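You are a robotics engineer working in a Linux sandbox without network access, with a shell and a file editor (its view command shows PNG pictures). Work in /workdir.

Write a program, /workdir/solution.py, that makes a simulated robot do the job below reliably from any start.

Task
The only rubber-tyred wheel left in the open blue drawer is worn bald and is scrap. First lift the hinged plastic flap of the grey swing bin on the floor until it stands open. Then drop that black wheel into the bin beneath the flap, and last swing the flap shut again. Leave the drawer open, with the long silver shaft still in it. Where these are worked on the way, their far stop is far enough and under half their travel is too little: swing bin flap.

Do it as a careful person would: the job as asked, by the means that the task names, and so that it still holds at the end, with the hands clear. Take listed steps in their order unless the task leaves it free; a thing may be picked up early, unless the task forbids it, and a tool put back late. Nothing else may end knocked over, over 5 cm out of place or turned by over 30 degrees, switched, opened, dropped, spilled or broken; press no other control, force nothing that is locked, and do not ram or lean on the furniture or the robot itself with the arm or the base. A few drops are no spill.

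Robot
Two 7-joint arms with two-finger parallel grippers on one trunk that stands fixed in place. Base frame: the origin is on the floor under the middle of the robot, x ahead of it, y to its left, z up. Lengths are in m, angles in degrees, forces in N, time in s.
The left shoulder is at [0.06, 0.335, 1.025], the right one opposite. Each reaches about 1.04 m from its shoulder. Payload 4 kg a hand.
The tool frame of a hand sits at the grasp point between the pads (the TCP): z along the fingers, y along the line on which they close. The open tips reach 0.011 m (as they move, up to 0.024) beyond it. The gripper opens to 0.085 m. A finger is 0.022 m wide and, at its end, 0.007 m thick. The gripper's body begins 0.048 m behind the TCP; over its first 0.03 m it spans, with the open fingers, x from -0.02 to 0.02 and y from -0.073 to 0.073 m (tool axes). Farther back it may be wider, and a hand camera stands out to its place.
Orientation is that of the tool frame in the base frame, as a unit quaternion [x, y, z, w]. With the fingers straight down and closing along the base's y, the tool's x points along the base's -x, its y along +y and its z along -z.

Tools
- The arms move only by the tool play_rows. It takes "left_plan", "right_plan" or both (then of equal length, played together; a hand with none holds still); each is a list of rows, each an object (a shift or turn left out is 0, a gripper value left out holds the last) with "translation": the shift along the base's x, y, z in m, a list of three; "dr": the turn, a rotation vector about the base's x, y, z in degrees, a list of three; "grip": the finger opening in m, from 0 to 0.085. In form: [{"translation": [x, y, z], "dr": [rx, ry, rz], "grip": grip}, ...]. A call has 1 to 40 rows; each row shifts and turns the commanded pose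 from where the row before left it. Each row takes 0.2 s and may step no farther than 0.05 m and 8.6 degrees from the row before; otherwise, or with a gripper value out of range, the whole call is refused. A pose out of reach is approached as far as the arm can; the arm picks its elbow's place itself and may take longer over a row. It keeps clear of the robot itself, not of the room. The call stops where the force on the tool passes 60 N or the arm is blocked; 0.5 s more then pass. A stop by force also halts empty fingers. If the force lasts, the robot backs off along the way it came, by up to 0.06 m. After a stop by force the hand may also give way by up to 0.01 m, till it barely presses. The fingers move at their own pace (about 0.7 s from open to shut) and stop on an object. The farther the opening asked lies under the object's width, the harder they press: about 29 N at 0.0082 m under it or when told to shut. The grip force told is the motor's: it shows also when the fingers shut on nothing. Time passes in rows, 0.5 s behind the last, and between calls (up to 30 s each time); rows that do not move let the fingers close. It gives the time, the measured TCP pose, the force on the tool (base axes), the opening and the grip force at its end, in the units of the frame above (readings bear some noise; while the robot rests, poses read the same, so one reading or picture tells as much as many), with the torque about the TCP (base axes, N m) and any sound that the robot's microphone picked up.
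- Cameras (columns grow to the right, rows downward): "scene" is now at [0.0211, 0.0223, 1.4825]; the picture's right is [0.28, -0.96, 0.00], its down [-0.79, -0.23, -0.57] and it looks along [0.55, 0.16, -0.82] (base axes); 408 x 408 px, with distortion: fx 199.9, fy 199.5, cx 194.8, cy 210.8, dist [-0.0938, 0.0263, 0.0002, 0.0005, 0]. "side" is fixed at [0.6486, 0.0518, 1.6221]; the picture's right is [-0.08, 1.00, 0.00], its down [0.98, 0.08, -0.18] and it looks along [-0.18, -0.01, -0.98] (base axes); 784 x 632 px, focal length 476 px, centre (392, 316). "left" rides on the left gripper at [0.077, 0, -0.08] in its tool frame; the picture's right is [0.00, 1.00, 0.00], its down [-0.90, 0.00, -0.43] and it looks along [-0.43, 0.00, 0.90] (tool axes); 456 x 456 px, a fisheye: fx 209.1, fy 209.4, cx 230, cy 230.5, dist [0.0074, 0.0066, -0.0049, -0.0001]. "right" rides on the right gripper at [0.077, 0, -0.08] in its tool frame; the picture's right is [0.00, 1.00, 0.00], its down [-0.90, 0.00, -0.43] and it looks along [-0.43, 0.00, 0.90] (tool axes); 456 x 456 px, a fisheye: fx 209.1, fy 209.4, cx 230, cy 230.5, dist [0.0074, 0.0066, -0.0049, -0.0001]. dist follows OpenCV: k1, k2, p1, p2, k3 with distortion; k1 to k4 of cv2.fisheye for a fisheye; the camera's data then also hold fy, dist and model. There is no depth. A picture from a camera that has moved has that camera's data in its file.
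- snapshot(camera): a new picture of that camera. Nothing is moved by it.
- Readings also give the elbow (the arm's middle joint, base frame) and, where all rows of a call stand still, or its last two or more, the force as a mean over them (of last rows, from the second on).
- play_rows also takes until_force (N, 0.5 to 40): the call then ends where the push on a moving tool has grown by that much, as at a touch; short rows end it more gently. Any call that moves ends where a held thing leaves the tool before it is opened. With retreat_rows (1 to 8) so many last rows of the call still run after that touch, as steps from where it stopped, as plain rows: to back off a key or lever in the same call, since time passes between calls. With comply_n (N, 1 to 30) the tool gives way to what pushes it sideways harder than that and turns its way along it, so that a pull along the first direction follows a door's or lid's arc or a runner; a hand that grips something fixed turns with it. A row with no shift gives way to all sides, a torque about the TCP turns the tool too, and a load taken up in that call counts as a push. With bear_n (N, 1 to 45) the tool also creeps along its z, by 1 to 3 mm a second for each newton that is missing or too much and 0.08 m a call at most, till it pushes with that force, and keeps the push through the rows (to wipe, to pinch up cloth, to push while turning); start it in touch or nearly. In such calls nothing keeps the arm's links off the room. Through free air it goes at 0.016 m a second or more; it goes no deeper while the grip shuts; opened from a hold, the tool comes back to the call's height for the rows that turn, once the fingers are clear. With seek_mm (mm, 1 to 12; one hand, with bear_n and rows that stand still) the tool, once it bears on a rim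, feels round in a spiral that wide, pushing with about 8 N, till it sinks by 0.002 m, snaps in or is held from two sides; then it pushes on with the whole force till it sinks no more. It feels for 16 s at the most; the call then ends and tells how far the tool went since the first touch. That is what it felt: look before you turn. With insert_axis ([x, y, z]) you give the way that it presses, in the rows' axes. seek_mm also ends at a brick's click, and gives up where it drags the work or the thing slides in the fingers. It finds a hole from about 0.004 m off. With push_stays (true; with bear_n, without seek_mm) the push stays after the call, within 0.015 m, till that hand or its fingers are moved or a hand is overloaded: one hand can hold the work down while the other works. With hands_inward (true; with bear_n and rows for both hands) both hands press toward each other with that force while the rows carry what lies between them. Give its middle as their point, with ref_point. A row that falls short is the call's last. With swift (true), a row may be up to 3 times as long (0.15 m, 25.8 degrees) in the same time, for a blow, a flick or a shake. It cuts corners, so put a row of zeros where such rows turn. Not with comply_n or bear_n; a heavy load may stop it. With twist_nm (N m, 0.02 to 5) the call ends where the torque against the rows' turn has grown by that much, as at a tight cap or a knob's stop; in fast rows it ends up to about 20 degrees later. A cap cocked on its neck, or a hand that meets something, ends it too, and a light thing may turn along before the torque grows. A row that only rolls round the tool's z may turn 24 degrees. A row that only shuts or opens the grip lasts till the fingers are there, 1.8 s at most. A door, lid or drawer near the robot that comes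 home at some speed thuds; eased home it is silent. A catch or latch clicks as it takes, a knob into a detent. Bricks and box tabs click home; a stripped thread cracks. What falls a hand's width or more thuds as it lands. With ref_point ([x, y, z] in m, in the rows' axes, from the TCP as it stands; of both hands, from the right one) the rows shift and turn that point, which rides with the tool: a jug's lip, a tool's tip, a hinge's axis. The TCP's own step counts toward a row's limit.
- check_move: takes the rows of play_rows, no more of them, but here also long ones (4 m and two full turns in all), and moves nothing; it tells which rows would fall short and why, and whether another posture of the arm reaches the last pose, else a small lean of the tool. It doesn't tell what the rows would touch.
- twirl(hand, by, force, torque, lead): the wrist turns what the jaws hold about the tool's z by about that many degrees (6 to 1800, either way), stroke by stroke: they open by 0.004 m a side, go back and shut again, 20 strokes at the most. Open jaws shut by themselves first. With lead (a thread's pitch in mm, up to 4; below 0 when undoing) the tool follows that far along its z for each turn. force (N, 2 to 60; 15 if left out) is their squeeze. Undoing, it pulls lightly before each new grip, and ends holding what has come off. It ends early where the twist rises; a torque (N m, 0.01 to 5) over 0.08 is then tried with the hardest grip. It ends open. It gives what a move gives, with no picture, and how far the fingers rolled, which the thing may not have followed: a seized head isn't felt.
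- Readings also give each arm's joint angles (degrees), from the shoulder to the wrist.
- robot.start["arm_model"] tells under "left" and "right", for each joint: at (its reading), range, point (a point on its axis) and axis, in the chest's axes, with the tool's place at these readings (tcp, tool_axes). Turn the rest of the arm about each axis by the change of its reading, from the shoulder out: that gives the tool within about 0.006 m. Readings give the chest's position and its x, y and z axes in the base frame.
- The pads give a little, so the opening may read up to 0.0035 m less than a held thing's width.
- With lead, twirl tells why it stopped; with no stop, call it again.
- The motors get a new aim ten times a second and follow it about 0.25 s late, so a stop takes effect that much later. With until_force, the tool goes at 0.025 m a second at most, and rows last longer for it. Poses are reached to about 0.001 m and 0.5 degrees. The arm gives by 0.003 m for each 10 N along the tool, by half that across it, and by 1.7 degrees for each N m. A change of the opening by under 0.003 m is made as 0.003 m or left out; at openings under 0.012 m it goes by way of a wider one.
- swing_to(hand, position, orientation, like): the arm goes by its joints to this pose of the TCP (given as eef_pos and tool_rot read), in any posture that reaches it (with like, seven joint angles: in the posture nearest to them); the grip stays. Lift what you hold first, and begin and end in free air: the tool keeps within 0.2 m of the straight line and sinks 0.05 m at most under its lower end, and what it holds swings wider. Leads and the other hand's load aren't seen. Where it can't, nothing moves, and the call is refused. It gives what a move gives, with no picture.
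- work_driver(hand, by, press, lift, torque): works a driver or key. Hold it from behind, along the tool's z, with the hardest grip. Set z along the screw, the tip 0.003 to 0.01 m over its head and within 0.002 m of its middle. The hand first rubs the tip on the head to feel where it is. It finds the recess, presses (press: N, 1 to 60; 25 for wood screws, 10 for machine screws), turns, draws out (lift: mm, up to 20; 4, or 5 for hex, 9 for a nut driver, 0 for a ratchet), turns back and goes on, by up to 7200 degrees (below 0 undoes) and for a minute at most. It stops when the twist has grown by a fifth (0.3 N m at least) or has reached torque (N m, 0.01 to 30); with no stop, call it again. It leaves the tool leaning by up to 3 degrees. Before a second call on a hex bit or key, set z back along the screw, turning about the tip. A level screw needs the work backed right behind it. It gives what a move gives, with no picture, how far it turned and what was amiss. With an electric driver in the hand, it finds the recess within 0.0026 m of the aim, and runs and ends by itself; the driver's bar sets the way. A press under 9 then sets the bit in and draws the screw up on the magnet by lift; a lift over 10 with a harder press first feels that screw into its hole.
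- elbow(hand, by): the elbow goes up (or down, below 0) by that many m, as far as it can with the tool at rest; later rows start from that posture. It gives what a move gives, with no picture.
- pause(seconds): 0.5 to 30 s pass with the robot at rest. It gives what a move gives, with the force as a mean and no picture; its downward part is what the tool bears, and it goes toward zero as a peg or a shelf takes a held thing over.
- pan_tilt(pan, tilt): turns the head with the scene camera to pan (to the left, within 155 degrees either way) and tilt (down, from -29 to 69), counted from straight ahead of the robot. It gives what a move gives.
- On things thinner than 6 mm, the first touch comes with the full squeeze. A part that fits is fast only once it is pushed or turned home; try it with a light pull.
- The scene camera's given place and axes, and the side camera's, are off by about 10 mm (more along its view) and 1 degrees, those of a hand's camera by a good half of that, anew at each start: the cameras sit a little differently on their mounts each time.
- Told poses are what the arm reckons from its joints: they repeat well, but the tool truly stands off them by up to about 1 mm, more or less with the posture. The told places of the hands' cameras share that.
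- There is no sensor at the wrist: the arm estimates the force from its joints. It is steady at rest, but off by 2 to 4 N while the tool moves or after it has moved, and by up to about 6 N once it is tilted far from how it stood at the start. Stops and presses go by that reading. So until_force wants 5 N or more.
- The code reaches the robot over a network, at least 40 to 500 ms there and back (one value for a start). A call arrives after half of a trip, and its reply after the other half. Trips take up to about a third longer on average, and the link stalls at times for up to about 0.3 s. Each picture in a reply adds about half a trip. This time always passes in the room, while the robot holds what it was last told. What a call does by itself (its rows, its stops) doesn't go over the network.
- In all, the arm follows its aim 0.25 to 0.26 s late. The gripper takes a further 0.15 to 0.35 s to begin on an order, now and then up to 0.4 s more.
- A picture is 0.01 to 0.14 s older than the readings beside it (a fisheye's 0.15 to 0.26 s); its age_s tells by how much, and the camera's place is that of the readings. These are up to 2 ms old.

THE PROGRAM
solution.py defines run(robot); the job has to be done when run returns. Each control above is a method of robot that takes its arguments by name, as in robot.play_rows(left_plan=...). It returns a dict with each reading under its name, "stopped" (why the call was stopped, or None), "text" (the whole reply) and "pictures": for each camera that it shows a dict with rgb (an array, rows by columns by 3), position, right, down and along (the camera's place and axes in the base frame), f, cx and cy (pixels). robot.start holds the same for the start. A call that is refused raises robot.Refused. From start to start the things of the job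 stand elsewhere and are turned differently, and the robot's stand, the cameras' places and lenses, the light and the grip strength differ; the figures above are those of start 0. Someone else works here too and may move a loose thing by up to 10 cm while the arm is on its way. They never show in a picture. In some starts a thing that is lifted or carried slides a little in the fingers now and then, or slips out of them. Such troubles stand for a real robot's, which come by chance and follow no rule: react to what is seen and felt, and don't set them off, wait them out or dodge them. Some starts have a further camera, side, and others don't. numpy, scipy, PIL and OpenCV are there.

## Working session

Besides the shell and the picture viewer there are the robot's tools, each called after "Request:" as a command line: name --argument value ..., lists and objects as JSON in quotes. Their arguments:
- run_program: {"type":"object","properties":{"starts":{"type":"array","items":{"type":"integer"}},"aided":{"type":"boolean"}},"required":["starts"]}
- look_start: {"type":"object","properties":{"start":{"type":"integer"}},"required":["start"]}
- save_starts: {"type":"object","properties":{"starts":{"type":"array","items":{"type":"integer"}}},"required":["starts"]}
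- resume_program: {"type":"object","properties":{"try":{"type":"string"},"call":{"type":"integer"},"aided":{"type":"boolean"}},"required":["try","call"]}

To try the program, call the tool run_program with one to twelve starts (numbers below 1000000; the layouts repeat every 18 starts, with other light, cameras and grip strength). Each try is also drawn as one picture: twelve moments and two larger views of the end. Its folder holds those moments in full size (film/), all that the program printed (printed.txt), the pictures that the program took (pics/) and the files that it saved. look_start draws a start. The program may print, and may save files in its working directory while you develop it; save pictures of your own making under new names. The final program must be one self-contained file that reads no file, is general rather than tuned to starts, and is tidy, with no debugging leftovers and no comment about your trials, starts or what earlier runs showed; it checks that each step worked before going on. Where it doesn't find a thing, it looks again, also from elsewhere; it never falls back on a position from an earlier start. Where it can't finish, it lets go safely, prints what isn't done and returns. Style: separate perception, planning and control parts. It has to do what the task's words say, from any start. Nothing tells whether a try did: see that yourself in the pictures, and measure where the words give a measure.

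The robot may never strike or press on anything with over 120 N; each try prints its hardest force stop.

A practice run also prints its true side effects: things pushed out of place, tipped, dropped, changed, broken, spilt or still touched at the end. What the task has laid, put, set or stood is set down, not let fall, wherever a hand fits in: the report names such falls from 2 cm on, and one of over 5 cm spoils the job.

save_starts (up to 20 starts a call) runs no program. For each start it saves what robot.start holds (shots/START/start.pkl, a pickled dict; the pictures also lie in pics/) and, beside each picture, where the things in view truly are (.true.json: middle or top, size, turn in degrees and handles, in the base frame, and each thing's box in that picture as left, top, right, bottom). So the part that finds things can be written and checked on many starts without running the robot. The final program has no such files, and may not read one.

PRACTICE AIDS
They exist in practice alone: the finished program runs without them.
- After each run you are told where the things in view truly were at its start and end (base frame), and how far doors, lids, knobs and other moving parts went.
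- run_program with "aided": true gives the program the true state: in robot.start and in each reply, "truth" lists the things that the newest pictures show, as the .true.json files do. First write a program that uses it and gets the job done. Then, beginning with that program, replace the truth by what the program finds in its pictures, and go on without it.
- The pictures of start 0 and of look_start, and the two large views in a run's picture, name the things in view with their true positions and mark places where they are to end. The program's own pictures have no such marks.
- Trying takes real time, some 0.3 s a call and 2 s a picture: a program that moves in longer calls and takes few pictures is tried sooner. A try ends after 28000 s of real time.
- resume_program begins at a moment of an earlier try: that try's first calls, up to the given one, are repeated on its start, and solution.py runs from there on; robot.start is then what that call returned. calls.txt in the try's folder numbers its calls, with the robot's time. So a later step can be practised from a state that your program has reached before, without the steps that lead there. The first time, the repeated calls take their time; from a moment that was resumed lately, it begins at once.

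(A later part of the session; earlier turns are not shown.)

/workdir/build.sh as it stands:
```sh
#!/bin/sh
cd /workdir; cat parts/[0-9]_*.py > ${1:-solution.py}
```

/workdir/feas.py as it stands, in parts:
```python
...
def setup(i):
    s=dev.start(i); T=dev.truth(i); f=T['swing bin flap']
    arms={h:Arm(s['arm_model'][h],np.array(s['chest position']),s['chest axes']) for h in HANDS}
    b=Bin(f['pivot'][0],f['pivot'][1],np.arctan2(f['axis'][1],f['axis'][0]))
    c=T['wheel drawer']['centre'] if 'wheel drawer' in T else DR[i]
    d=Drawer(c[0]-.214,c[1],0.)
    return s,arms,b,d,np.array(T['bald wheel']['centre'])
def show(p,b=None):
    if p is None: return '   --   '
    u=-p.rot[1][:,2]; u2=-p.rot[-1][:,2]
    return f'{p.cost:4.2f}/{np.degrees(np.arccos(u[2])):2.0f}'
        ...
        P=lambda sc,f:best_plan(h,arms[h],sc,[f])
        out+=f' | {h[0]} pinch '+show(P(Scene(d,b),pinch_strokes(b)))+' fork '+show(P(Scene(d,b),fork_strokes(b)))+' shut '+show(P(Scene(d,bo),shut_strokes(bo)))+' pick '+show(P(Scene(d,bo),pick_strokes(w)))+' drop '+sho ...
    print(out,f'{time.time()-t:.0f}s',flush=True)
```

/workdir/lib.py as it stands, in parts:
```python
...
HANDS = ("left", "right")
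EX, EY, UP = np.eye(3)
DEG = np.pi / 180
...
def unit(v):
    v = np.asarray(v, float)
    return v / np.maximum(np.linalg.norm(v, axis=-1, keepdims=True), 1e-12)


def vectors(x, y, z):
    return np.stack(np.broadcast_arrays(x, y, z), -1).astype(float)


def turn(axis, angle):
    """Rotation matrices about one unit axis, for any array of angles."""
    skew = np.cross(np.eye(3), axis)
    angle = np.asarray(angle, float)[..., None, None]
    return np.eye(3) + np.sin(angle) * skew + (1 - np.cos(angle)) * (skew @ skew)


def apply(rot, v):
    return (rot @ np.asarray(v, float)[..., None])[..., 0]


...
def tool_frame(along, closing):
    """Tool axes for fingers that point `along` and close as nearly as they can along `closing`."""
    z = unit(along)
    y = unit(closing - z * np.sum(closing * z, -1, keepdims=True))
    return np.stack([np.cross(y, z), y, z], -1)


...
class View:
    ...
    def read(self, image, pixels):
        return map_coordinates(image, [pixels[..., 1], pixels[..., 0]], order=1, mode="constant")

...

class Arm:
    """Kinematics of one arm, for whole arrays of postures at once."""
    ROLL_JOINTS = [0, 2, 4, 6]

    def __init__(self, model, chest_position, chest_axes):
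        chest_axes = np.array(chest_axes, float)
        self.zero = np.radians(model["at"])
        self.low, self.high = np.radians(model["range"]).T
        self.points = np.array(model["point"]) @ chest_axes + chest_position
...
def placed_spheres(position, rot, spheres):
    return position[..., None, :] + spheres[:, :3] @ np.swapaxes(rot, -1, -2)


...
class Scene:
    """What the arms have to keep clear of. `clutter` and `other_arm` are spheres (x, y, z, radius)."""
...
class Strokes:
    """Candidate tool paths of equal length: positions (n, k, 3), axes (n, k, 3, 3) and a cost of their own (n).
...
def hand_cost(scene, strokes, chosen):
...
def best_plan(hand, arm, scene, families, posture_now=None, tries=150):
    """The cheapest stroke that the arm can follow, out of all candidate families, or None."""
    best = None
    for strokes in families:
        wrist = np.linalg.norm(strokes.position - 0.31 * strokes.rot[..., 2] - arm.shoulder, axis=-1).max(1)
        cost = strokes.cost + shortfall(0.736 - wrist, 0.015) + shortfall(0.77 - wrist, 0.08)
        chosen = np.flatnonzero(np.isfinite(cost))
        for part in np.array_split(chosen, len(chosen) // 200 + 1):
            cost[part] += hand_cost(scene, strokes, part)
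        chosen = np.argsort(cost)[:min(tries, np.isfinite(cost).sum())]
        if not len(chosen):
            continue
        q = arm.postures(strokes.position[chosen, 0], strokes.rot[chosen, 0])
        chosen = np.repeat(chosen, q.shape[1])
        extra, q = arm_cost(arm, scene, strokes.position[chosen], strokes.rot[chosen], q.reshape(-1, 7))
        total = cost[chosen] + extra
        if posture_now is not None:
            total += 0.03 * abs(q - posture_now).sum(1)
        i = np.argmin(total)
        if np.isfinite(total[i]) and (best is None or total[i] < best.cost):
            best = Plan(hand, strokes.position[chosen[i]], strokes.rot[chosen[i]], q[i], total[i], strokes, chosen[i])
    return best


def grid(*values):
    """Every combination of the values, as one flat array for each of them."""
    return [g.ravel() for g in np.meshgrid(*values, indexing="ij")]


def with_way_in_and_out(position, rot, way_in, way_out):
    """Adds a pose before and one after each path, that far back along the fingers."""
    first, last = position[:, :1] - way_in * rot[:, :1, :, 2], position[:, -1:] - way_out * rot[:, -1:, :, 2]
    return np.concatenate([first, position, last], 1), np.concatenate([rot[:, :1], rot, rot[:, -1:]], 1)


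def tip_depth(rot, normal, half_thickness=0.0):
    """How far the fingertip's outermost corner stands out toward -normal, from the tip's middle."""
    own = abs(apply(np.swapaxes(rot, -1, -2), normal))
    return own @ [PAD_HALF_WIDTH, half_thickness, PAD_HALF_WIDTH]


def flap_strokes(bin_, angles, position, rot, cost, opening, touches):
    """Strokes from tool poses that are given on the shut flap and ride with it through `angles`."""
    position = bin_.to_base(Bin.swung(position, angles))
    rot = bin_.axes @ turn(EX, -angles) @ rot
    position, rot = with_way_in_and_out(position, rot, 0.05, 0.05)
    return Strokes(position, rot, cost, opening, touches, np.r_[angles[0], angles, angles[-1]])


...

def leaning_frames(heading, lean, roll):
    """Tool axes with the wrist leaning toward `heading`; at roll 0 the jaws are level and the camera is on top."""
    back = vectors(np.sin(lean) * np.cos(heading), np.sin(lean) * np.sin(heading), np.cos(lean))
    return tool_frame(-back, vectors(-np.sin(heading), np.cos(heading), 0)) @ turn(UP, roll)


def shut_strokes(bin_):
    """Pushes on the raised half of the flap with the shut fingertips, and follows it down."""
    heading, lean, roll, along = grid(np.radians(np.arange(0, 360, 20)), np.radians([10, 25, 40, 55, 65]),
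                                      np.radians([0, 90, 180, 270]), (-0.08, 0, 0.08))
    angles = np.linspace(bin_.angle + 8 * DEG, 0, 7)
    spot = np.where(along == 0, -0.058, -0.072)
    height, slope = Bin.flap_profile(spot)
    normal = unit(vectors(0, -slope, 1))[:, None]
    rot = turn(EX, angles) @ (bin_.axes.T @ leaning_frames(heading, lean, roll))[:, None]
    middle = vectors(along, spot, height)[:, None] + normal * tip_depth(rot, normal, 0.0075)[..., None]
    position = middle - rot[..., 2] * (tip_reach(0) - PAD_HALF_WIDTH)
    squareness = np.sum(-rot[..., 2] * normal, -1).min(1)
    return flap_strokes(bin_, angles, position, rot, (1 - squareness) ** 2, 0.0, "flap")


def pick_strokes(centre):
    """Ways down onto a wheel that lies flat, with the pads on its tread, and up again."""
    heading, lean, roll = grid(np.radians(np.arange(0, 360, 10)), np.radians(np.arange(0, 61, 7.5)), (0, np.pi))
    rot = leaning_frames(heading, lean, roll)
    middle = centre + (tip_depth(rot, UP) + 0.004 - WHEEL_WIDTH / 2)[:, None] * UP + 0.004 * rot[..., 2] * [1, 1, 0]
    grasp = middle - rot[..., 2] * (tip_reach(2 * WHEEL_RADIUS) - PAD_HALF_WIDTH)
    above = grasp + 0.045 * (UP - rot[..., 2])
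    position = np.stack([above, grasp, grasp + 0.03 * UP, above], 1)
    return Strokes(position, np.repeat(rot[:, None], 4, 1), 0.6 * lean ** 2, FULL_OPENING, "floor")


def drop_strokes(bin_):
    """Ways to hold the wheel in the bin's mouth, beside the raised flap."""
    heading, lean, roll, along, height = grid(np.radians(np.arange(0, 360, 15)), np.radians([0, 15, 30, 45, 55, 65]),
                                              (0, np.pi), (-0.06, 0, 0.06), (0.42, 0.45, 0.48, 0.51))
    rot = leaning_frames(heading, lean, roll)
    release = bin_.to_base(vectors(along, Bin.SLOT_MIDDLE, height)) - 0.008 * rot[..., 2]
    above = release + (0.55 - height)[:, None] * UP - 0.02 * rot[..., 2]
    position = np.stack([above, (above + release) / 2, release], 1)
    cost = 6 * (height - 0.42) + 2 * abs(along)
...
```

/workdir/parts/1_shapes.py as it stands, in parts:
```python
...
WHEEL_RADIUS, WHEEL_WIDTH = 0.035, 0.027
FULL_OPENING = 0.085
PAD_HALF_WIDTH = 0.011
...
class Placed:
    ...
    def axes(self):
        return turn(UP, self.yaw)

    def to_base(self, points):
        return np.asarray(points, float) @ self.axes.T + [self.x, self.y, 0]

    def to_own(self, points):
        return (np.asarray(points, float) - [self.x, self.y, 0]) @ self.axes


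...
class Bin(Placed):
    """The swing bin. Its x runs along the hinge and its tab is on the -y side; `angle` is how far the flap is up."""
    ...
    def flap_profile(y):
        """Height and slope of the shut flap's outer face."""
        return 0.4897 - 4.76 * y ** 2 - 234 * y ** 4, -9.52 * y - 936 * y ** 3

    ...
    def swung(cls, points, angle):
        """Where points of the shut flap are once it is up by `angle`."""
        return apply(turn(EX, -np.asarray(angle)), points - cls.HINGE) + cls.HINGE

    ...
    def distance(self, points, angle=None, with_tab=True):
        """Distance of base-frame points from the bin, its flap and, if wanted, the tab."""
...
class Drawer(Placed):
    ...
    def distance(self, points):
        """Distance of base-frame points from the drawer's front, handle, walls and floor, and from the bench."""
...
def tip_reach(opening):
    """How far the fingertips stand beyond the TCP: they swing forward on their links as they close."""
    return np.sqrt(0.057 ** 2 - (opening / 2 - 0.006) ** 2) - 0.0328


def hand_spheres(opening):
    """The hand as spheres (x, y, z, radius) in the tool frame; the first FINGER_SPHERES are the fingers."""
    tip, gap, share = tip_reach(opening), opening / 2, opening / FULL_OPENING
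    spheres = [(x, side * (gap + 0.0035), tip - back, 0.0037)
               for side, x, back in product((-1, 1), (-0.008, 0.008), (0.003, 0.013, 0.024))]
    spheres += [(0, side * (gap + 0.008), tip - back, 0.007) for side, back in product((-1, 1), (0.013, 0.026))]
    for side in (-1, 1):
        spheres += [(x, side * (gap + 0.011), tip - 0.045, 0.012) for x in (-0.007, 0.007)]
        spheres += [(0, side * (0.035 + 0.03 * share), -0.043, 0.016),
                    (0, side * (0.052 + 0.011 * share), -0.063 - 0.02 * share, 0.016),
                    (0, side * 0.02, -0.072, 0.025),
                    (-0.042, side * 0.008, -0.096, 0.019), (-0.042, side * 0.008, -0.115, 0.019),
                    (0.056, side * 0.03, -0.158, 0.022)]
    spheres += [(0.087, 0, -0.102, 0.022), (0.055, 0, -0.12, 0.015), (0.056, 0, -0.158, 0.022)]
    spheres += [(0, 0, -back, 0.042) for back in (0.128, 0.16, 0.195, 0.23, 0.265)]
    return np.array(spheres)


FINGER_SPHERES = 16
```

```bash
cd /workdir; python - <<'E'
s=open('parts/3_planning.py').read()
a=s.index('def flap_strokes')
s=s[:a]+'''def leaning_frames(heading, lean, roll):
    """Tool axes with the wrist leaning toward `heading`; at roll 0 the jaws are level and the camera is on top."""
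    back = vectors(np.sin(lean) * np.cos(heading), np.sin(lean) * np.sin(heading), np.cos(lean))
    return tool_frame(-back, vectors(-np.sin(heading), np.cos(heading), 0)) @ turn(UP, roll)


def swing_angles(bin_, goal, lead):
    """The angles that a hand rides through: from `lead` short of the flap to the goal, and back by `lead`."""
    lead = lead * np.sign(goal - bin_.angle)
    return np.r_[np.linspace(bin_.angle - lead, goal, 7), goal - lead]


def flap_strokes(bin_, angles, middle, rot, cost, opening, touches):
    """Strokes from fingertip poses that are given on the shut flap and ride with it through `angles`."""
    position = bin_.to_base(Bin.swung(middle - rot[..., 2] * tip_middle(opening), angles))
    position, rot = with_way_in_and_out(position, bin_.axes @ turn(EX, -angles) @ rot, 0.05, 0.05)
    goal = angles[-2]
    flap = np.r_[bin_.angle, np.clip(angles[:-1], *sorted((bin_.angle, goal))), goal, goal]
    return Strokes(position, rot, cost, opening, touches, flap)


def pinch_strokes(bin_, goal):
    """Swings the flap with the tab pinched by its two ends, so that it can turn between the pads as on an axle."""
    lean, slip, side = grid(degrees(-75, 30, 7.5), degrees(-0.5, 1, 1 / 6) / DEG * (goal - bin_.angle), (-1, 1))
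    lean = lean[:, None] + slip[:, None] * np.r_[np.linspace(0, 1, 7), 1]
    back = np.cos(lean)[..., None] * Bin.TAB_OUT - np.sin(lean)[..., None] * Bin.TAB_FACE
    rot = tool_frame(-back, side[:, None, None] * EX)
    held = 0.013
    beyond = (tip_depth(rot[:, 0], Bin.TAB_OUT) + 0.005 - held)[:, None] * Bin.TAB_OUT
    middle = Bin.TAB_ROOT + held * Bin.TAB_OUT + apply(rot, apply(np.swapaxes(rot[:, 0], -1, -2), beyond)[:, None])
    middle -= rot[..., 2] * (tip_reach(2 * Bin.TAB_END) - tip_reach(FULL_OPENING))
    cost = 0.3 * slip ** 2 + 0.3 * lean[:, 0] ** 2
    return flap_strokes(bin_, swing_angles(bin_, goal, 0), middle, rot, cost, FULL_OPENING, "tab")


def rise_to_touch(middle, rot, points):
    """How far the shut fingertips can move along the tab's normal till they meet one of the points."""
    own = (points - middle[..., None, :]) @ rot
    way = (Bin.TAB_FACE @ rot)[..., None, :] + 1e-9
    rises = []
    for low, high in SHUT_TIP_BOXES:
        near, far = np.sort([(own - low) / way, (own - high) / way], axis=0)
        rises.append(np.where(near.max(-1) < far.min(-1), near.max(-1), 1).min(-1))
    return np.minimum(*rises)


def hook_strokes(bin_, goal):
    """Lifts the flap with the shut fingertips under the tab."""
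    heading, lean, roll, follow, along = grid(degrees(0, 345, 15), degrees(15, 85, 10), degrees(0, 270, 90),
                                              (0, 0.5, 1), (-0.027, 0, 0.027))
    angles = swing_angles(bin_, goal, 8 * DEG)
    rot = (turn(EX, angles - follow[:, None] * (angles - bin_.angle))
           @ (bin_.axes.T @ leaning_frames(heading, lean, roll))[:, None])
    back = -rot[..., 2]
    usable = ((back @ Bin.TAB_OUT).min(1) > 0.1) & ((back @ Bin.TAB_FACE).max(1) < np.where(along, 0.5, 0.2))
    rot, along = rot[usable], along[usable]
    middle = (Bin.TAB_ROOT + along[:, None, None] * EX
              + (tip_depth(rot, Bin.TAB_OUT, 0.007) + 0.004)[..., None] * Bin.TAB_OUT)
    rises = []
    for shrink in (0, 0.004):
        x, out = grid(np.linspace(-1, 1, 9) * (Bin.TAB_END - shrink), (0.005, 0.01, Bin.TAB_LENGTH - shrink))
        underside = Bin.TAB_ROOT + x[:, None] * EX + out[:, None] * Bin.TAB_OUT - 0.002 * Bin.TAB_FACE
        rises.append(rise_to_touch(middle, rot, underside))
    glancing = np.max(rises[1] - rises[0], 1) / 0.004
    cost = 0.5 + 2 * glancing ** 2 + np.where((glancing < 0.8) & (abs(rises[0]).max(1) < 0.022), 0, np.inf)
    return flap_strokes(bin_, angles, middle + rises[0][..., None] * Bin.TAB_FACE, rot, cost, 0.0, "tab")


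def push_strokes(bin_, goal):
    """Pushes on that half of the flap which has to go down, with the shut fingertips, and follows it."""
    heading, lean, roll, along = grid(degrees(0, 340, 20), np.radians([10, 25, 40, 55, 65, 78]), degrees(0, 270, 90),
                                      (-0.105, -0.075, 0, 0.075, 0.105))
    angles = swing_angles(bin_, goal, 8 * DEG)
    spot = np.where(along == 0, 0.058, 0.072) * np.sign(goal - bin_.angle)
    height, slope = Bin.flap_profile(spot)
    normal = unit(vectors(0, -slope, 1))[:, None]
    rot = turn(EX, angles) @ (bin_.axes.T @ leaning_frames(heading, lean, roll))[:, None]
    middle = vectors(along, spot, height)[:, None] + normal * tip_depth(rot, normal, 0.007)[..., None]
    squareness = np.sum(-rot[..., 2] * normal, -1).min(1)
    return flap_strokes(bin_, angles, middle, rot, (1 - squareness) ** 2 + 2 * abs(along), 0.0, "flap")


def pick_strokes(centre):
    """Ways down onto a wheel that lies flat, with the pads on its tread, and up again."""
    heading, lean, roll = grid(degrees(0, 350, 10), degrees(0, 60, 7.5), (0, np.pi))
    rot = leaning_frames(heading, lean, roll)
    middle = centre + (tip_depth(rot, UP) + 0.004 - WHEEL_WIDTH / 2)[:, None] * UP + 0.004 * rot[..., 2] * [1, 1, 0]
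    grasp = middle - rot[..., 2] * tip_middle(2 * WHEEL_RADIUS)
    above = grasp + 0.045 * (UP - rot[..., 2])
    position = np.stack([above, grasp, grasp + 0.03 * UP, above], 1)
    return Strokes(position, np.repeat(rot[:, None], 4, 1), 0.6 * lean ** 2, FULL_OPENING, "floor")


def drop_strokes(bin_):
    """Ways to hold the wheel in the bin's mouth, beside the raised flap."""
    heading, lean, roll, along, height = grid(degrees(0, 345, 15), np.radians([0, 15, 30, 45, 55, 65]),
                                              (0, np.pi), (-0.06, 0, 0.06), (0.42, 0.45, 0.48, 0.51))
    rot = leaning_frames(heading, lean, roll)
    release = bin_.to_base(vectors(along, Bin.SLOT_MIDDLE, height)) - 0.008 * rot[..., 2]
    above = release + (0.55 - height)[:, None] * UP - 0.02 * rot[..., 2]
    position = np.stack([above, (above + release) / 2, release], 1)
    cost = 6 * (height - 0.42) + 2 * abs(along)
    return Strokes(position, np.repeat(rot[:, None], 3, 1), cost, FULL_OPENING, loaded=True)
'''
s=s.replace('''def grid(*values):
    """Every combination of the values, as one flat array for each of them."""
    return [g.ravel() for g in np.meshgrid(*values, indexing="ij")]


''','')
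s=s.replace("degrees(-0.5, 1, 1 / 6) / DEG * (goal - bin_.angle)","np.linspace(-0.5, 1, 10) * (goal - bin_.angle)")
s=s.replace("for part in np.array_split(chosen, len(chosen) // 200 + 1):","for part in np.array_split(chosen, len(chosen) // 200 + 1) if len(chosen) else ():")
open('parts/3_planning.py','w').write(s)
s=open('parts/0_head.py').read()
s=s.replace('''def turn(axis, angle):''','''def grid(*values):
    """Every combination of the values, as one flat array for each of them."""
    return [g.ravel() for g in np.meshgrid(*values, indexing="ij")]


def degrees(first, last, step):
    """Evenly spaced angles, given in degrees, with the last one included."""
    return np.radians(np.arange(first, last + step / 2, step))


def turn(axis, angle):''')
open('parts/0_head.py','w').write(s)
s=open('parts/1_shapes.py').read()
s=s.replace('''def hand_spheres(opening):''','''def tip_middle(opening):
    """How far beyond the TCP the middle of the pads' last, square piece lies."""
    return tip_reach(opening) - PAD_HALF_WIDTH


def hand_spheres(opening):''')
s=s.replace("FINGER_SPHERES = 16\n","""FINGER_SPHERES = 16
SHUT_TIP_BOXES = np.array([[[-0.011, -0.0067, -0.0265], [0.011, 0.0067, 0.011]],     # about the tips' middle
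                           [[-0.007, -0.013, -0.03], [0.007, 0.013, 0.002]]])

""")
open('parts/1_shapes.py','w').write(s)
E
./build.sh lib.py
cat > feas2.py <<'E'
from feas import *
import sys
for i in (list(map(int,sys.argv[1:])) or range(18)):
    s,arms,b,d,w=setup(i); t=time.time(); bo=replace(b,angle=61*DEG)
    out=f'{i:2d}'
    for h in HANDS:
        P=lambda sc,f:best_plan(h,arms[h],sc,[f])
        out+=f' | {h[0]} pinch '+show(P(Scene(d,b),pinch_strokes(b,63*DEG)))+' hook '+show(P(Scene(d,b),hook_strokes(b,63*DEG)))+' press '+show(P(Scene(d,b),push_strokes(b,63*DEG)))+' shut '+show(P(Scene(d,bo),push_strokes(bo,-2*DEG)))+' pick '+show(P(Scene(d,bo),pick_strokes(w)))+' drop '+show(P(Scene(d,bo),drop_strokes(bo)))
    print(out,f'{time.time()-t:.0f}s',flush=True)
E
python feas2.py
```

```text
 0 | l pinch 0.11/23 hook    --    press 0.26/40 shut 0.04/10 pick 0.37/45 drop 0.14/15 | r pinch    --    hook    --    press    --    shut 0.28/25 pick 0.04/15 drop 5.69/45 9s
 1 | l pinch 0.61/22 hook    --    press 0.31/40 shut 0.08/10 pick 0.40/38 drop 0.14/ 0 | r pinch    --    hook    --    press    --    shut    --    pick 0.01/ 8 drop    --    5s
 2 | l pinch 0.51/14 hook    --    press 0.95/25 shut 0.14/25 pick    --    drop 0.14/ 0 | r pinch 0.99/ 8 hook    --    press    --    shut 0.04/10 pick 0.04/15 drop 0.48/15 13s
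 3 | l pinch 0.35/ 8 hook    --    press 0.38/40 shut 0.04/10 pick 1.31/52 drop 0.16/ 0 | r pinch    --    hook    --    press 0.25/40 shut 1.97/40 pick 0.09/23 drop 0.14/30 7s
 4 | l pinch    --    hook    --    press 0.50/40 shut 0.07/25 pick 0.90/52 drop 0.37/65 | r pinch    --    hook    --    press    --    shut    --    pick 0.09/23 drop    --    4s
 5 | l pinch 0.20/ 8 hook    --    press 0.34/40 shut 0.04/10 pick 0.37/45 drop 0.14/ 0 | r pinch    --    hook    --    press    --    shut 1.49/55 pick 0.04/15 drop    --    7s
 6 | l pinch 0.28/53 hook    --    press 0.24/40 shut 0.16/10 pick 3.46/15 drop 0.14/30 | r pinch 0.05/53 hook    --    press    --    shut 0.14/10 pick 0.34/ 8 drop 0.63/30 12s
 7 | l pinch 0.04/38 hook    --    press 0.26/40 shut 0.04/10 pick    --    drop 0.14/15 | r pinch    --    hook    --    press 0.12/55 shut 0.32/25 pick 0.00/ 0 drop 0.14/15 10s
 8 | l pinch 0.39/ 8 hook    --    press 1.40/55 shut 0.04/10 pick    --    drop 0.36/15 | r pinch    --    hook    --    press 2.50/55 shut    --    pick 0.15/ 8 drop 0.36/55 7s
 9 | l pinch 0.29/31 hook    --    press 0.30/40 shut 0.05/10 pick    --    drop 0.14/ 0 | r pinch 0.09/53 hook    --    press    --    shut 0.24/25 pick 0.87/ 0 drop 4.33/45 11s
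10 | l pinch 1.06/14 hook    --    press 0.44/40 shut 0.08/25 pick 0.39/45 drop 0.36/15 | r pinch    --    hook    --    press    --    shut 0.09/25 pick 0.04/15 drop 0.48/15 10s
11 | l pinch 0.66/22 hook    --    press 0.23/55 shut 0.25/25 pick    --    drop 0.14/ 0 | r pinch    --    hook    --    press 1.43/55 shut    --    pick 0.04/15 drop 0.37/45 5s
12 | l pinch 0.35/ 7 hook    --    press 0.33/40 shut 0.06/10 pick 0.76/30 drop 0.14/ 0 | r pinch 2.33/68 hook    --    press    --    shut 0.24/25 pick 0.01/ 8 drop 1.50/45 10s
13 | l pinch 0.06/38 hook    --    press 3.69/25 shut 0.04/10 pick    --    drop 0.14/ 0 | r pinch    --    hook    --    press    --    shut    --    pick 0.75/ 0 drop 1.58/55 8s
14 | l pinch 0.77/31 hook    --    press 0.74/25 shut 0.08/25 pick 0.19/30 drop 0.14/30 | r pinch    --    hook    --    press    --    shut 2.03/25 pick 0.04/15 drop 0.54/55 10s
15 | l pinch 0.07/38 hook    --    press    --    shut 0.04/10 pick 0.50/45 drop 0.26/ 0 | r pinch    --    hook    --    press    --    shut 0.84/25 pick 0.16/30 drop 0.66/55 8s
16 | l pinch    --    hook    --    press 0.36/40 shut    --    pick 0.60/52 drop 0.16/30 | r pinch    --    hook    --    press    --    shut 3.17/65 pick 0.04/15 drop 3.80/45 5s
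17 | l pinch 0.55/38 hook    --    press 0.33/40 shut 0.05/10 pick    --    drop 0.14/ 0 | r pinch 0.09/53 hook    --    press    --    shut 0.26/25 pick 0.00/ 0 drop 6.69/45 11s
```

```bash
cd /workdir; cat > dbg.py <<'E'
from feas import *
np.set_printoptions(precision=3,suppress=True,linewidth=180)
for i in range(18):
    s,arms,b,d,w=setup(i); print(i,'wheel own',d.to_own(w),'bin',np.array([b.x,b.y,np.degrees(b.yaw)]),'drawer',np.array([d.x,d.y]))
s,arms,b,d,w=setup(4)
st=hook_strokes(b,63*DEG); print(len(st.cost),np.isfinite(st.cost).sum())
ch=np.flatnonzero(np.isfinite(st.cost))
c=hand_cost(Scene(d,b),st,ch); print(np.isfinite(c).sum())
spheres=hand_spheres(0.); cen=placed_spheres(st.position[ch],st.rot[ch],spheres)
for wt in (False,True):
    D=b.distance(cen,st.flap[:,None],wt)-spheres[:,3]
    k=np.argmax(D[:,:,16:].min((1,2))); print(D[k].min(0)); print(D[k].min(1))
E
python dbg.py
```

```text
0 wheel own [ 0.188 -0.033  0.702] bin [ 0.491  0.447 20.422] drawer [ 0.591 -0.145]
1 wheel own [ 0.153 -0.062  0.702] bin [ 0.642  0.555 77.905] drawer [ 0.591 -0.145]
2 wheel own [ 0.175 -0.168  0.702] bin [   0.477    0.232 -101.535] drawer [ 0.591 -0.195]
3 wheel own [ 0.187 -0.062  0.702] bin [  0.552   0.273 121.159] drawer [ 0.641 -0.145]
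4 wheel own [ 0.185 -0.044  0.702] bin [   0.744    0.511 -174.857] drawer [ 0.641 -0.145]
5 wheel own [ 0.196 -0.018  0.702] bin [ 0.623  0.478 28.106] drawer [ 0.591 -0.145]
6 wheel own [ 0.081 -0.046  0.702] bin [ 0.435  0.316 -8.616] drawer [ 0.591 -0.095]
7 wheel own [ 0.133 -0.164  0.702] bin [  0.5     0.223 160.115] drawer [ 0.591 -0.145]
8 wheel own [ 0.128 -0.178  0.702] bin [ 0.552  0.349 98.616] drawer [ 0.591 -0.145]
9 wheel own [ 0.094 -0.1    0.702] bin [  0.504   0.348 -32.735] drawer [ 0.641 -0.095]
10 wheel own [ 0.183 -0.112  0.702] bin [ 0.485  0.26  41.348] drawer [ 0.591 -0.095]
11 wheel own [ 0.188 -0.16   0.702] bin [ 0.703  0.223 90.   ] drawer [ 0.591 -0.195]
12 wheel own [ 0.142 -0.039  0.702] bin [  0.577   0.296 -15.005] drawer [ 0.591 -0.145]
13 wheel own [ 0.104 -0.09   0.702] bin [   0.635    0.433 -143.13 ] drawer [ 0.641 -0.095]
14 wheel own [ 0.169 -0.032  0.702] bin [   0.445    0.435 -129.732] drawer [ 0.591 -0.095]
15 wheel own [ 0.195 -0.038  0.702] bin [   0.634    0.316 -139.461] drawer [ 0.641 -0.095]
16 wheel own [ 0.18  -0.15   0.702] bin [0.726 0.153 6.34 ] drawer [ 0.591 -0.095]
17 wheel own [ 0.114 -0.127  0.702] bin [  0.504   0.368 -36.069] drawer [ 0.591 -0.195]
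1948 1128
0
[-0.001  0.003  0.014  0.001  0.002  0.013 -0.001  0.004  0.015  0.     0.002  0.013 -0.001  0.012 -0.     0.013  0.026  0.025  0.041  0.06   0.062  0.081  0.1    0.146  0.028
  0.026  0.046  0.062  0.063  0.082  0.101  0.149  0.098  0.117  0.147  0.097  0.128  0.162  0.196  0.231]
[ 0.042 -0.001  0.004  0.004  0.004  0.004  0.004  0.004 -0.001  0.042]
[-0.003  0.003  0.012  0.001  0.002  0.013 -0.003  0.002  0.011  0.001  0.001  0.012  0.001  0.013 -0.001  0.012  0.021  0.019  0.035  0.052  0.049  0.085  0.103  0.131  0.019
  0.02   0.033  0.047  0.047  0.084  0.102  0.126  0.082  0.098  0.129  0.083  0.113  0.148  0.182  0.216]
[ 0.031 -0.003 -0.    -0.    -0.    -0.    -0.    -0.    -0.003  0.034]
```

```bash
cd /workdir; python - <<'E'
s=open('parts/3_planning.py').read()
a=s.index('def with_way_in_and_out'); b=s.index('def tip_depth'); s=s[:a]+s[b:]
a=s.index('def swing_angles'); b=s.index('def pinch_strokes')
s=s[:a]+'''def flap_strokes(bin_, goal, middle, rot, away, cost, opening, touches):
    """Strokes from fingertip poses that are given on the shut flap and ride with it to the angle `goal`.

    Before and after them come a pose that stands off by `away`, and one that is farther back along the fingers.
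    """
    order = np.r_[0, 0, :SWING_STEPS, -1, -1]
    angles = np.linspace(bin_.angle, goal, SWING_STEPS)[order]
    position, rot = (middle - rot[..., 2] * tip_middle(opening))[:, order], rot[:, order]
    position[:, [0, 1, -2, -1]] += away
    position[:, [0, -1]] -= 0.05 * rot[:, [0, -1], :, 2]
    return Strokes(bin_.to_base(Bin.swung(position, angles)), bin_.axes @ turn(EX, -angles) @ rot,
                   cost, opening, touches, angles)


'''+s[b:]
s=s.replace("np.r_[np.linspace(0, 1, 7), 1]","np.linspace(0, 1, SWING_STEPS)")
s=s.replace('flap_strokes(bin_, swing_angles(bin_, goal, 0), middle, rot, cost, FULL_OPENING, "tab")','flap_strokes(bin_, goal, middle, rot, 0, cost, FULL_OPENING, "tab")')
s=s.replace("angles = swing_angles(bin_, goal, 8 * DEG)","angles = np.linspace(bin_.angle, goal, SWING_STEPS)")
s=s.replace('''    return flap_strokes(bin_, angles, middle + rises[0][..., None] * Bin.TAB_FACE, rot, cost, 0.0, "tab")''','''    middle += rises[0][..., None] * Bin.TAB_FACE
    return flap_strokes(bin_, goal, middle, rot, -0.008 * Bin.TAB_FACE, cost, 0.0, "tab")''')
s=s.replace('''    return flap_strokes(bin_, angles, middle, rot, (1 - squareness) ** 2 + 2 * abs(along), 0.0, "flap")''','''    return flap_strokes(bin_, goal, middle, rot, 0.012 * normal, (1 - squareness) ** 2 + 2 * abs(along), 0.0, "flap")''')
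s=s.replace("class Arm:","SWING_STEPS = 7\n\n\nclass Arm:",1)
open('parts/3_planning.py','w').write(s)
E
./build.sh lib.py; python feas2.py 0 4 6 7 10 12 14 15 16
cat > dbg.py <<'E'
from feas import *
s,arms,b,d,w=setup(16)
for a0,g in ((0,45),(0,35),(0,25),(0,15),(25,63),(35,63),(45,63)):
    bb=replace(b,angle=a0*DEG)
    print(a0,g,[(h,f.__name__[:5],show(best_plan(h,arms[h],Scene(d,bb),[f(bb,g*DEG)]))) for h in HANDS for f in (pinch_strokes,hook_strokes)])
for a0,g in ((61,30),(61,15),(30,-2),(15,-2),(45,-2)):
    bb=replace(b,angle=a0*DEG)
    print(a0,g,[(h,f.__name__[:5],show(best_plan(h,arms[h],Scene(d,bb),[f(bb,g*DEG)]))) for h in HANDS for f in (pinch_strokes,push_strokes)])
E
python dbg.py
```

```text
Traceback (most recent call last):
  File "/workdir/feas2.py", line 8, in <module>
    out+=f' | {h[0]} pinch '+show(P(Scene(d,b),pinch_strokes(b,63*DEG)))+' hook '+show(P(Scene(d,b),hook_strokes(b,63*DEG)))+' press '+show(P(Scene(d,b),push_strokes(b,63*DEG)))+' shut '+show(P(Scene(d,bo),push_strokes(bo,-2*DEG)))+' pick '+show(P(Scene(d,bo),pick_strokes(w)))+' drop '+show(P(Scene(d,bo),drop_strokes(bo)))
                                               ~~~~~~~~~~~~~^^^^^^^^^^
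  File "/workdir/lib.py", line 839, in pinch_strokes
    return flap_strokes(bin_, goal, middle, rot, 0, cost, FULL_OPENING, "tab")
  File "/workdir/lib.py", line 823, in flap_strokes
    position[:, [0, -1]] -= 0.05 * rot[:, [0, -1], :, 2]
ValueError: operands could not be broadcast together with shapes (300,2,3) (2,300,3) (300,2,3) 
Traceback (most recent call last):
  File "/workdir/dbg.py", line 5, in <module>
    print(a0,g,[(h,f.__name__[:5],show(best_plan(h,arms[h],Scene(d,bb),[f(bb,g*DEG)]))) for h in HANDS for f in (pinch_strokes,hook_strokes)])
                                                                        ~^^^^^^^^^^
  File "/workdir/lib.py", line 839, in pinch_strokes
    return flap_strokes(bin_, goal, middle, rot, 0, cost, FULL_OPENING, "tab")
  File "/workdir/lib.py", line 823, in flap_strokes
    position[:, [0, -1]] -= 0.05 * rot[:, [0, -1], :, 2]
ValueError: operands could not be broadcast together with shapes (300,2,3) (2,300,3) (300,2,3) 
```

```bash
cd /workdir; sed -i 's/0.05 \* rot\[:, \[0, -1\], :, 2\]/0.05 * rot[..., 2][:, [0, -1]]/' parts/3_planning.py; ./build.sh lib.py; python feas2.py 0 4 6 7 10 12 14 15 16; python dbg.py
```

```text
 0 | l pinch 0.11/23 hook 0.63/25 press 0.26/40 shut 0.02/10 pick 0.37/45 drop 0.14/15 | r pinch    --    hook 0.96/55 press    --    shut 0.25/25 pick 0.04/15 drop 5.69/45 11s
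 4 | l pinch    --    hook 1.40/45 press 0.52/40 shut 0.07/25 pick 0.90/52 drop 0.37/65 | r pinch    --    hook    --    press    --    shut    --    pick 0.09/23 drop    --    5s
 6 | l pinch 0.28/53 hook 0.57/35 press 0.24/40 shut 0.17/25 pick 3.46/15 drop 0.14/30 | r pinch 0.05/53 hook 0.51/45 press    --    shut 0.05/10 pick 0.34/ 8 drop 0.63/30 15s
 7 | l pinch 0.04/38 hook 0.58/35 press 0.26/40 shut 0.03/10 pick    --    drop 0.14/15 | r pinch    --    hook    --    press 0.12/55 shut 0.37/25 pick 0.00/ 0 drop 0.14/15 12s
10 | l pinch 1.06/14 hook 1.02/45 press 0.44/40 shut 0.08/25 pick 0.39/45 drop 0.36/15 | r pinch    --    hook 0.95/55 press    --    shut 0.06/25 pick 0.04/15 drop 0.48/15 12s
12 | l pinch 0.35/ 7 hook 0.61/45 press 0.34/40 shut 0.04/10 pick 0.76/30 drop 0.14/ 0 | r pinch 2.33/68 hook 0.53/45 press    --    shut 0.20/25 pick 0.01/ 8 drop 1.50/45 13s
14 | l pinch 0.77/31 hook 0.58/55 press 0.74/25 shut 0.06/25 pick 0.19/30 drop 0.14/30 | r pinch    --    hook    --    press    --    shut 2.05/25 pick 0.04/15 drop 0.54/55 11s
15 | l pinch 0.07/38 hook 0.55/35 press    --    shut 0.02/10 pick 0.50/45 drop 0.26/ 0 | r pinch    --    hook    --    press    --    shut 0.84/25 pick 0.16/30 drop 0.66/55 9s
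16 | l pinch    --    hook    --    press 0.38/40 shut    --    pick 0.60/52 drop 0.16/30 | r pinch    --    hook    --    press    --    shut 4.30/65 pick 0.04/15 drop 3.80/45 5s
0 45 [('left', 'pinch', '   --   '), ('left', 'hook_', '   --   '), ('right', 'pinch', '   --   '), ('right', 'hook_', '4.25/75')]
0 35 [('left', 'pinch', '   --   '), ('left', 'hook_', '   --   '), ('right', 'pinch', '   --   '), ('right', 'hook_', '3.58/75')]
0 25 [('left', 'pinch', '   --   '), ('left', 'hook_', '7.44/55'), ('right', 'pinch', '   --   '), ('right', 'hook_', '0.87/65')]
0 15 [('left', 'pinch', '   --   '), ('left', 'hook_', '4.86/55'), ('right', 'pinch', '   --   '), ('right', 'hook_', '0.76/65')]
25 63 [('left', 'pinch', '   --   '), ('left', 'hook_', '   --   '), ('right', 'pinch', '   --   '), ('right', 'hook_', '   --   ')]
35 63 [('left', 'pinch', '   --   '), ('left', 'hook_', '   --   '), ('right', 'pinch', '   --   '), ('right', 'hook_', '   --   ')]
45 63 [('left', 'pinch', '   --   '), ('left', 'hook_', '   --   '), ('right', 'pinch', '   --   '), ('right', 'hook_', '   --   ')]
61 30 [('left', 'pinch', '   --   '), ('left', 'push_', '0.54/65'), ('right', 'pinch', '   --   '), ('right', 'push_', '1.40/65')]
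61 15 [('left', 'pinch', '   --   '), ('left', 'push_', '2.11/65'), ('right', 'pinch', '   --   '), ('right', 'push_', '1.50/65')]
30 -2 [('left', 'pinch', '   --   '), ('left', 'push_', '2.14/55'), ('right', 'pinch', '   --   '), ('right', 'push_', '0.56/65')]
15 -2 [('left', 'pinch', '   --   '), ('left', 'push_', '0.56/55'), ('right', 'pinch', '   --   '), ('right', 'push_', '0.29/55')]
45 -2 [('left', 'pinch', '   --   '), ('left', 'push_', '5.67/65'), ('right', 'pinch', '   --   '), ('right', 'push_', '1.78/65')]
```

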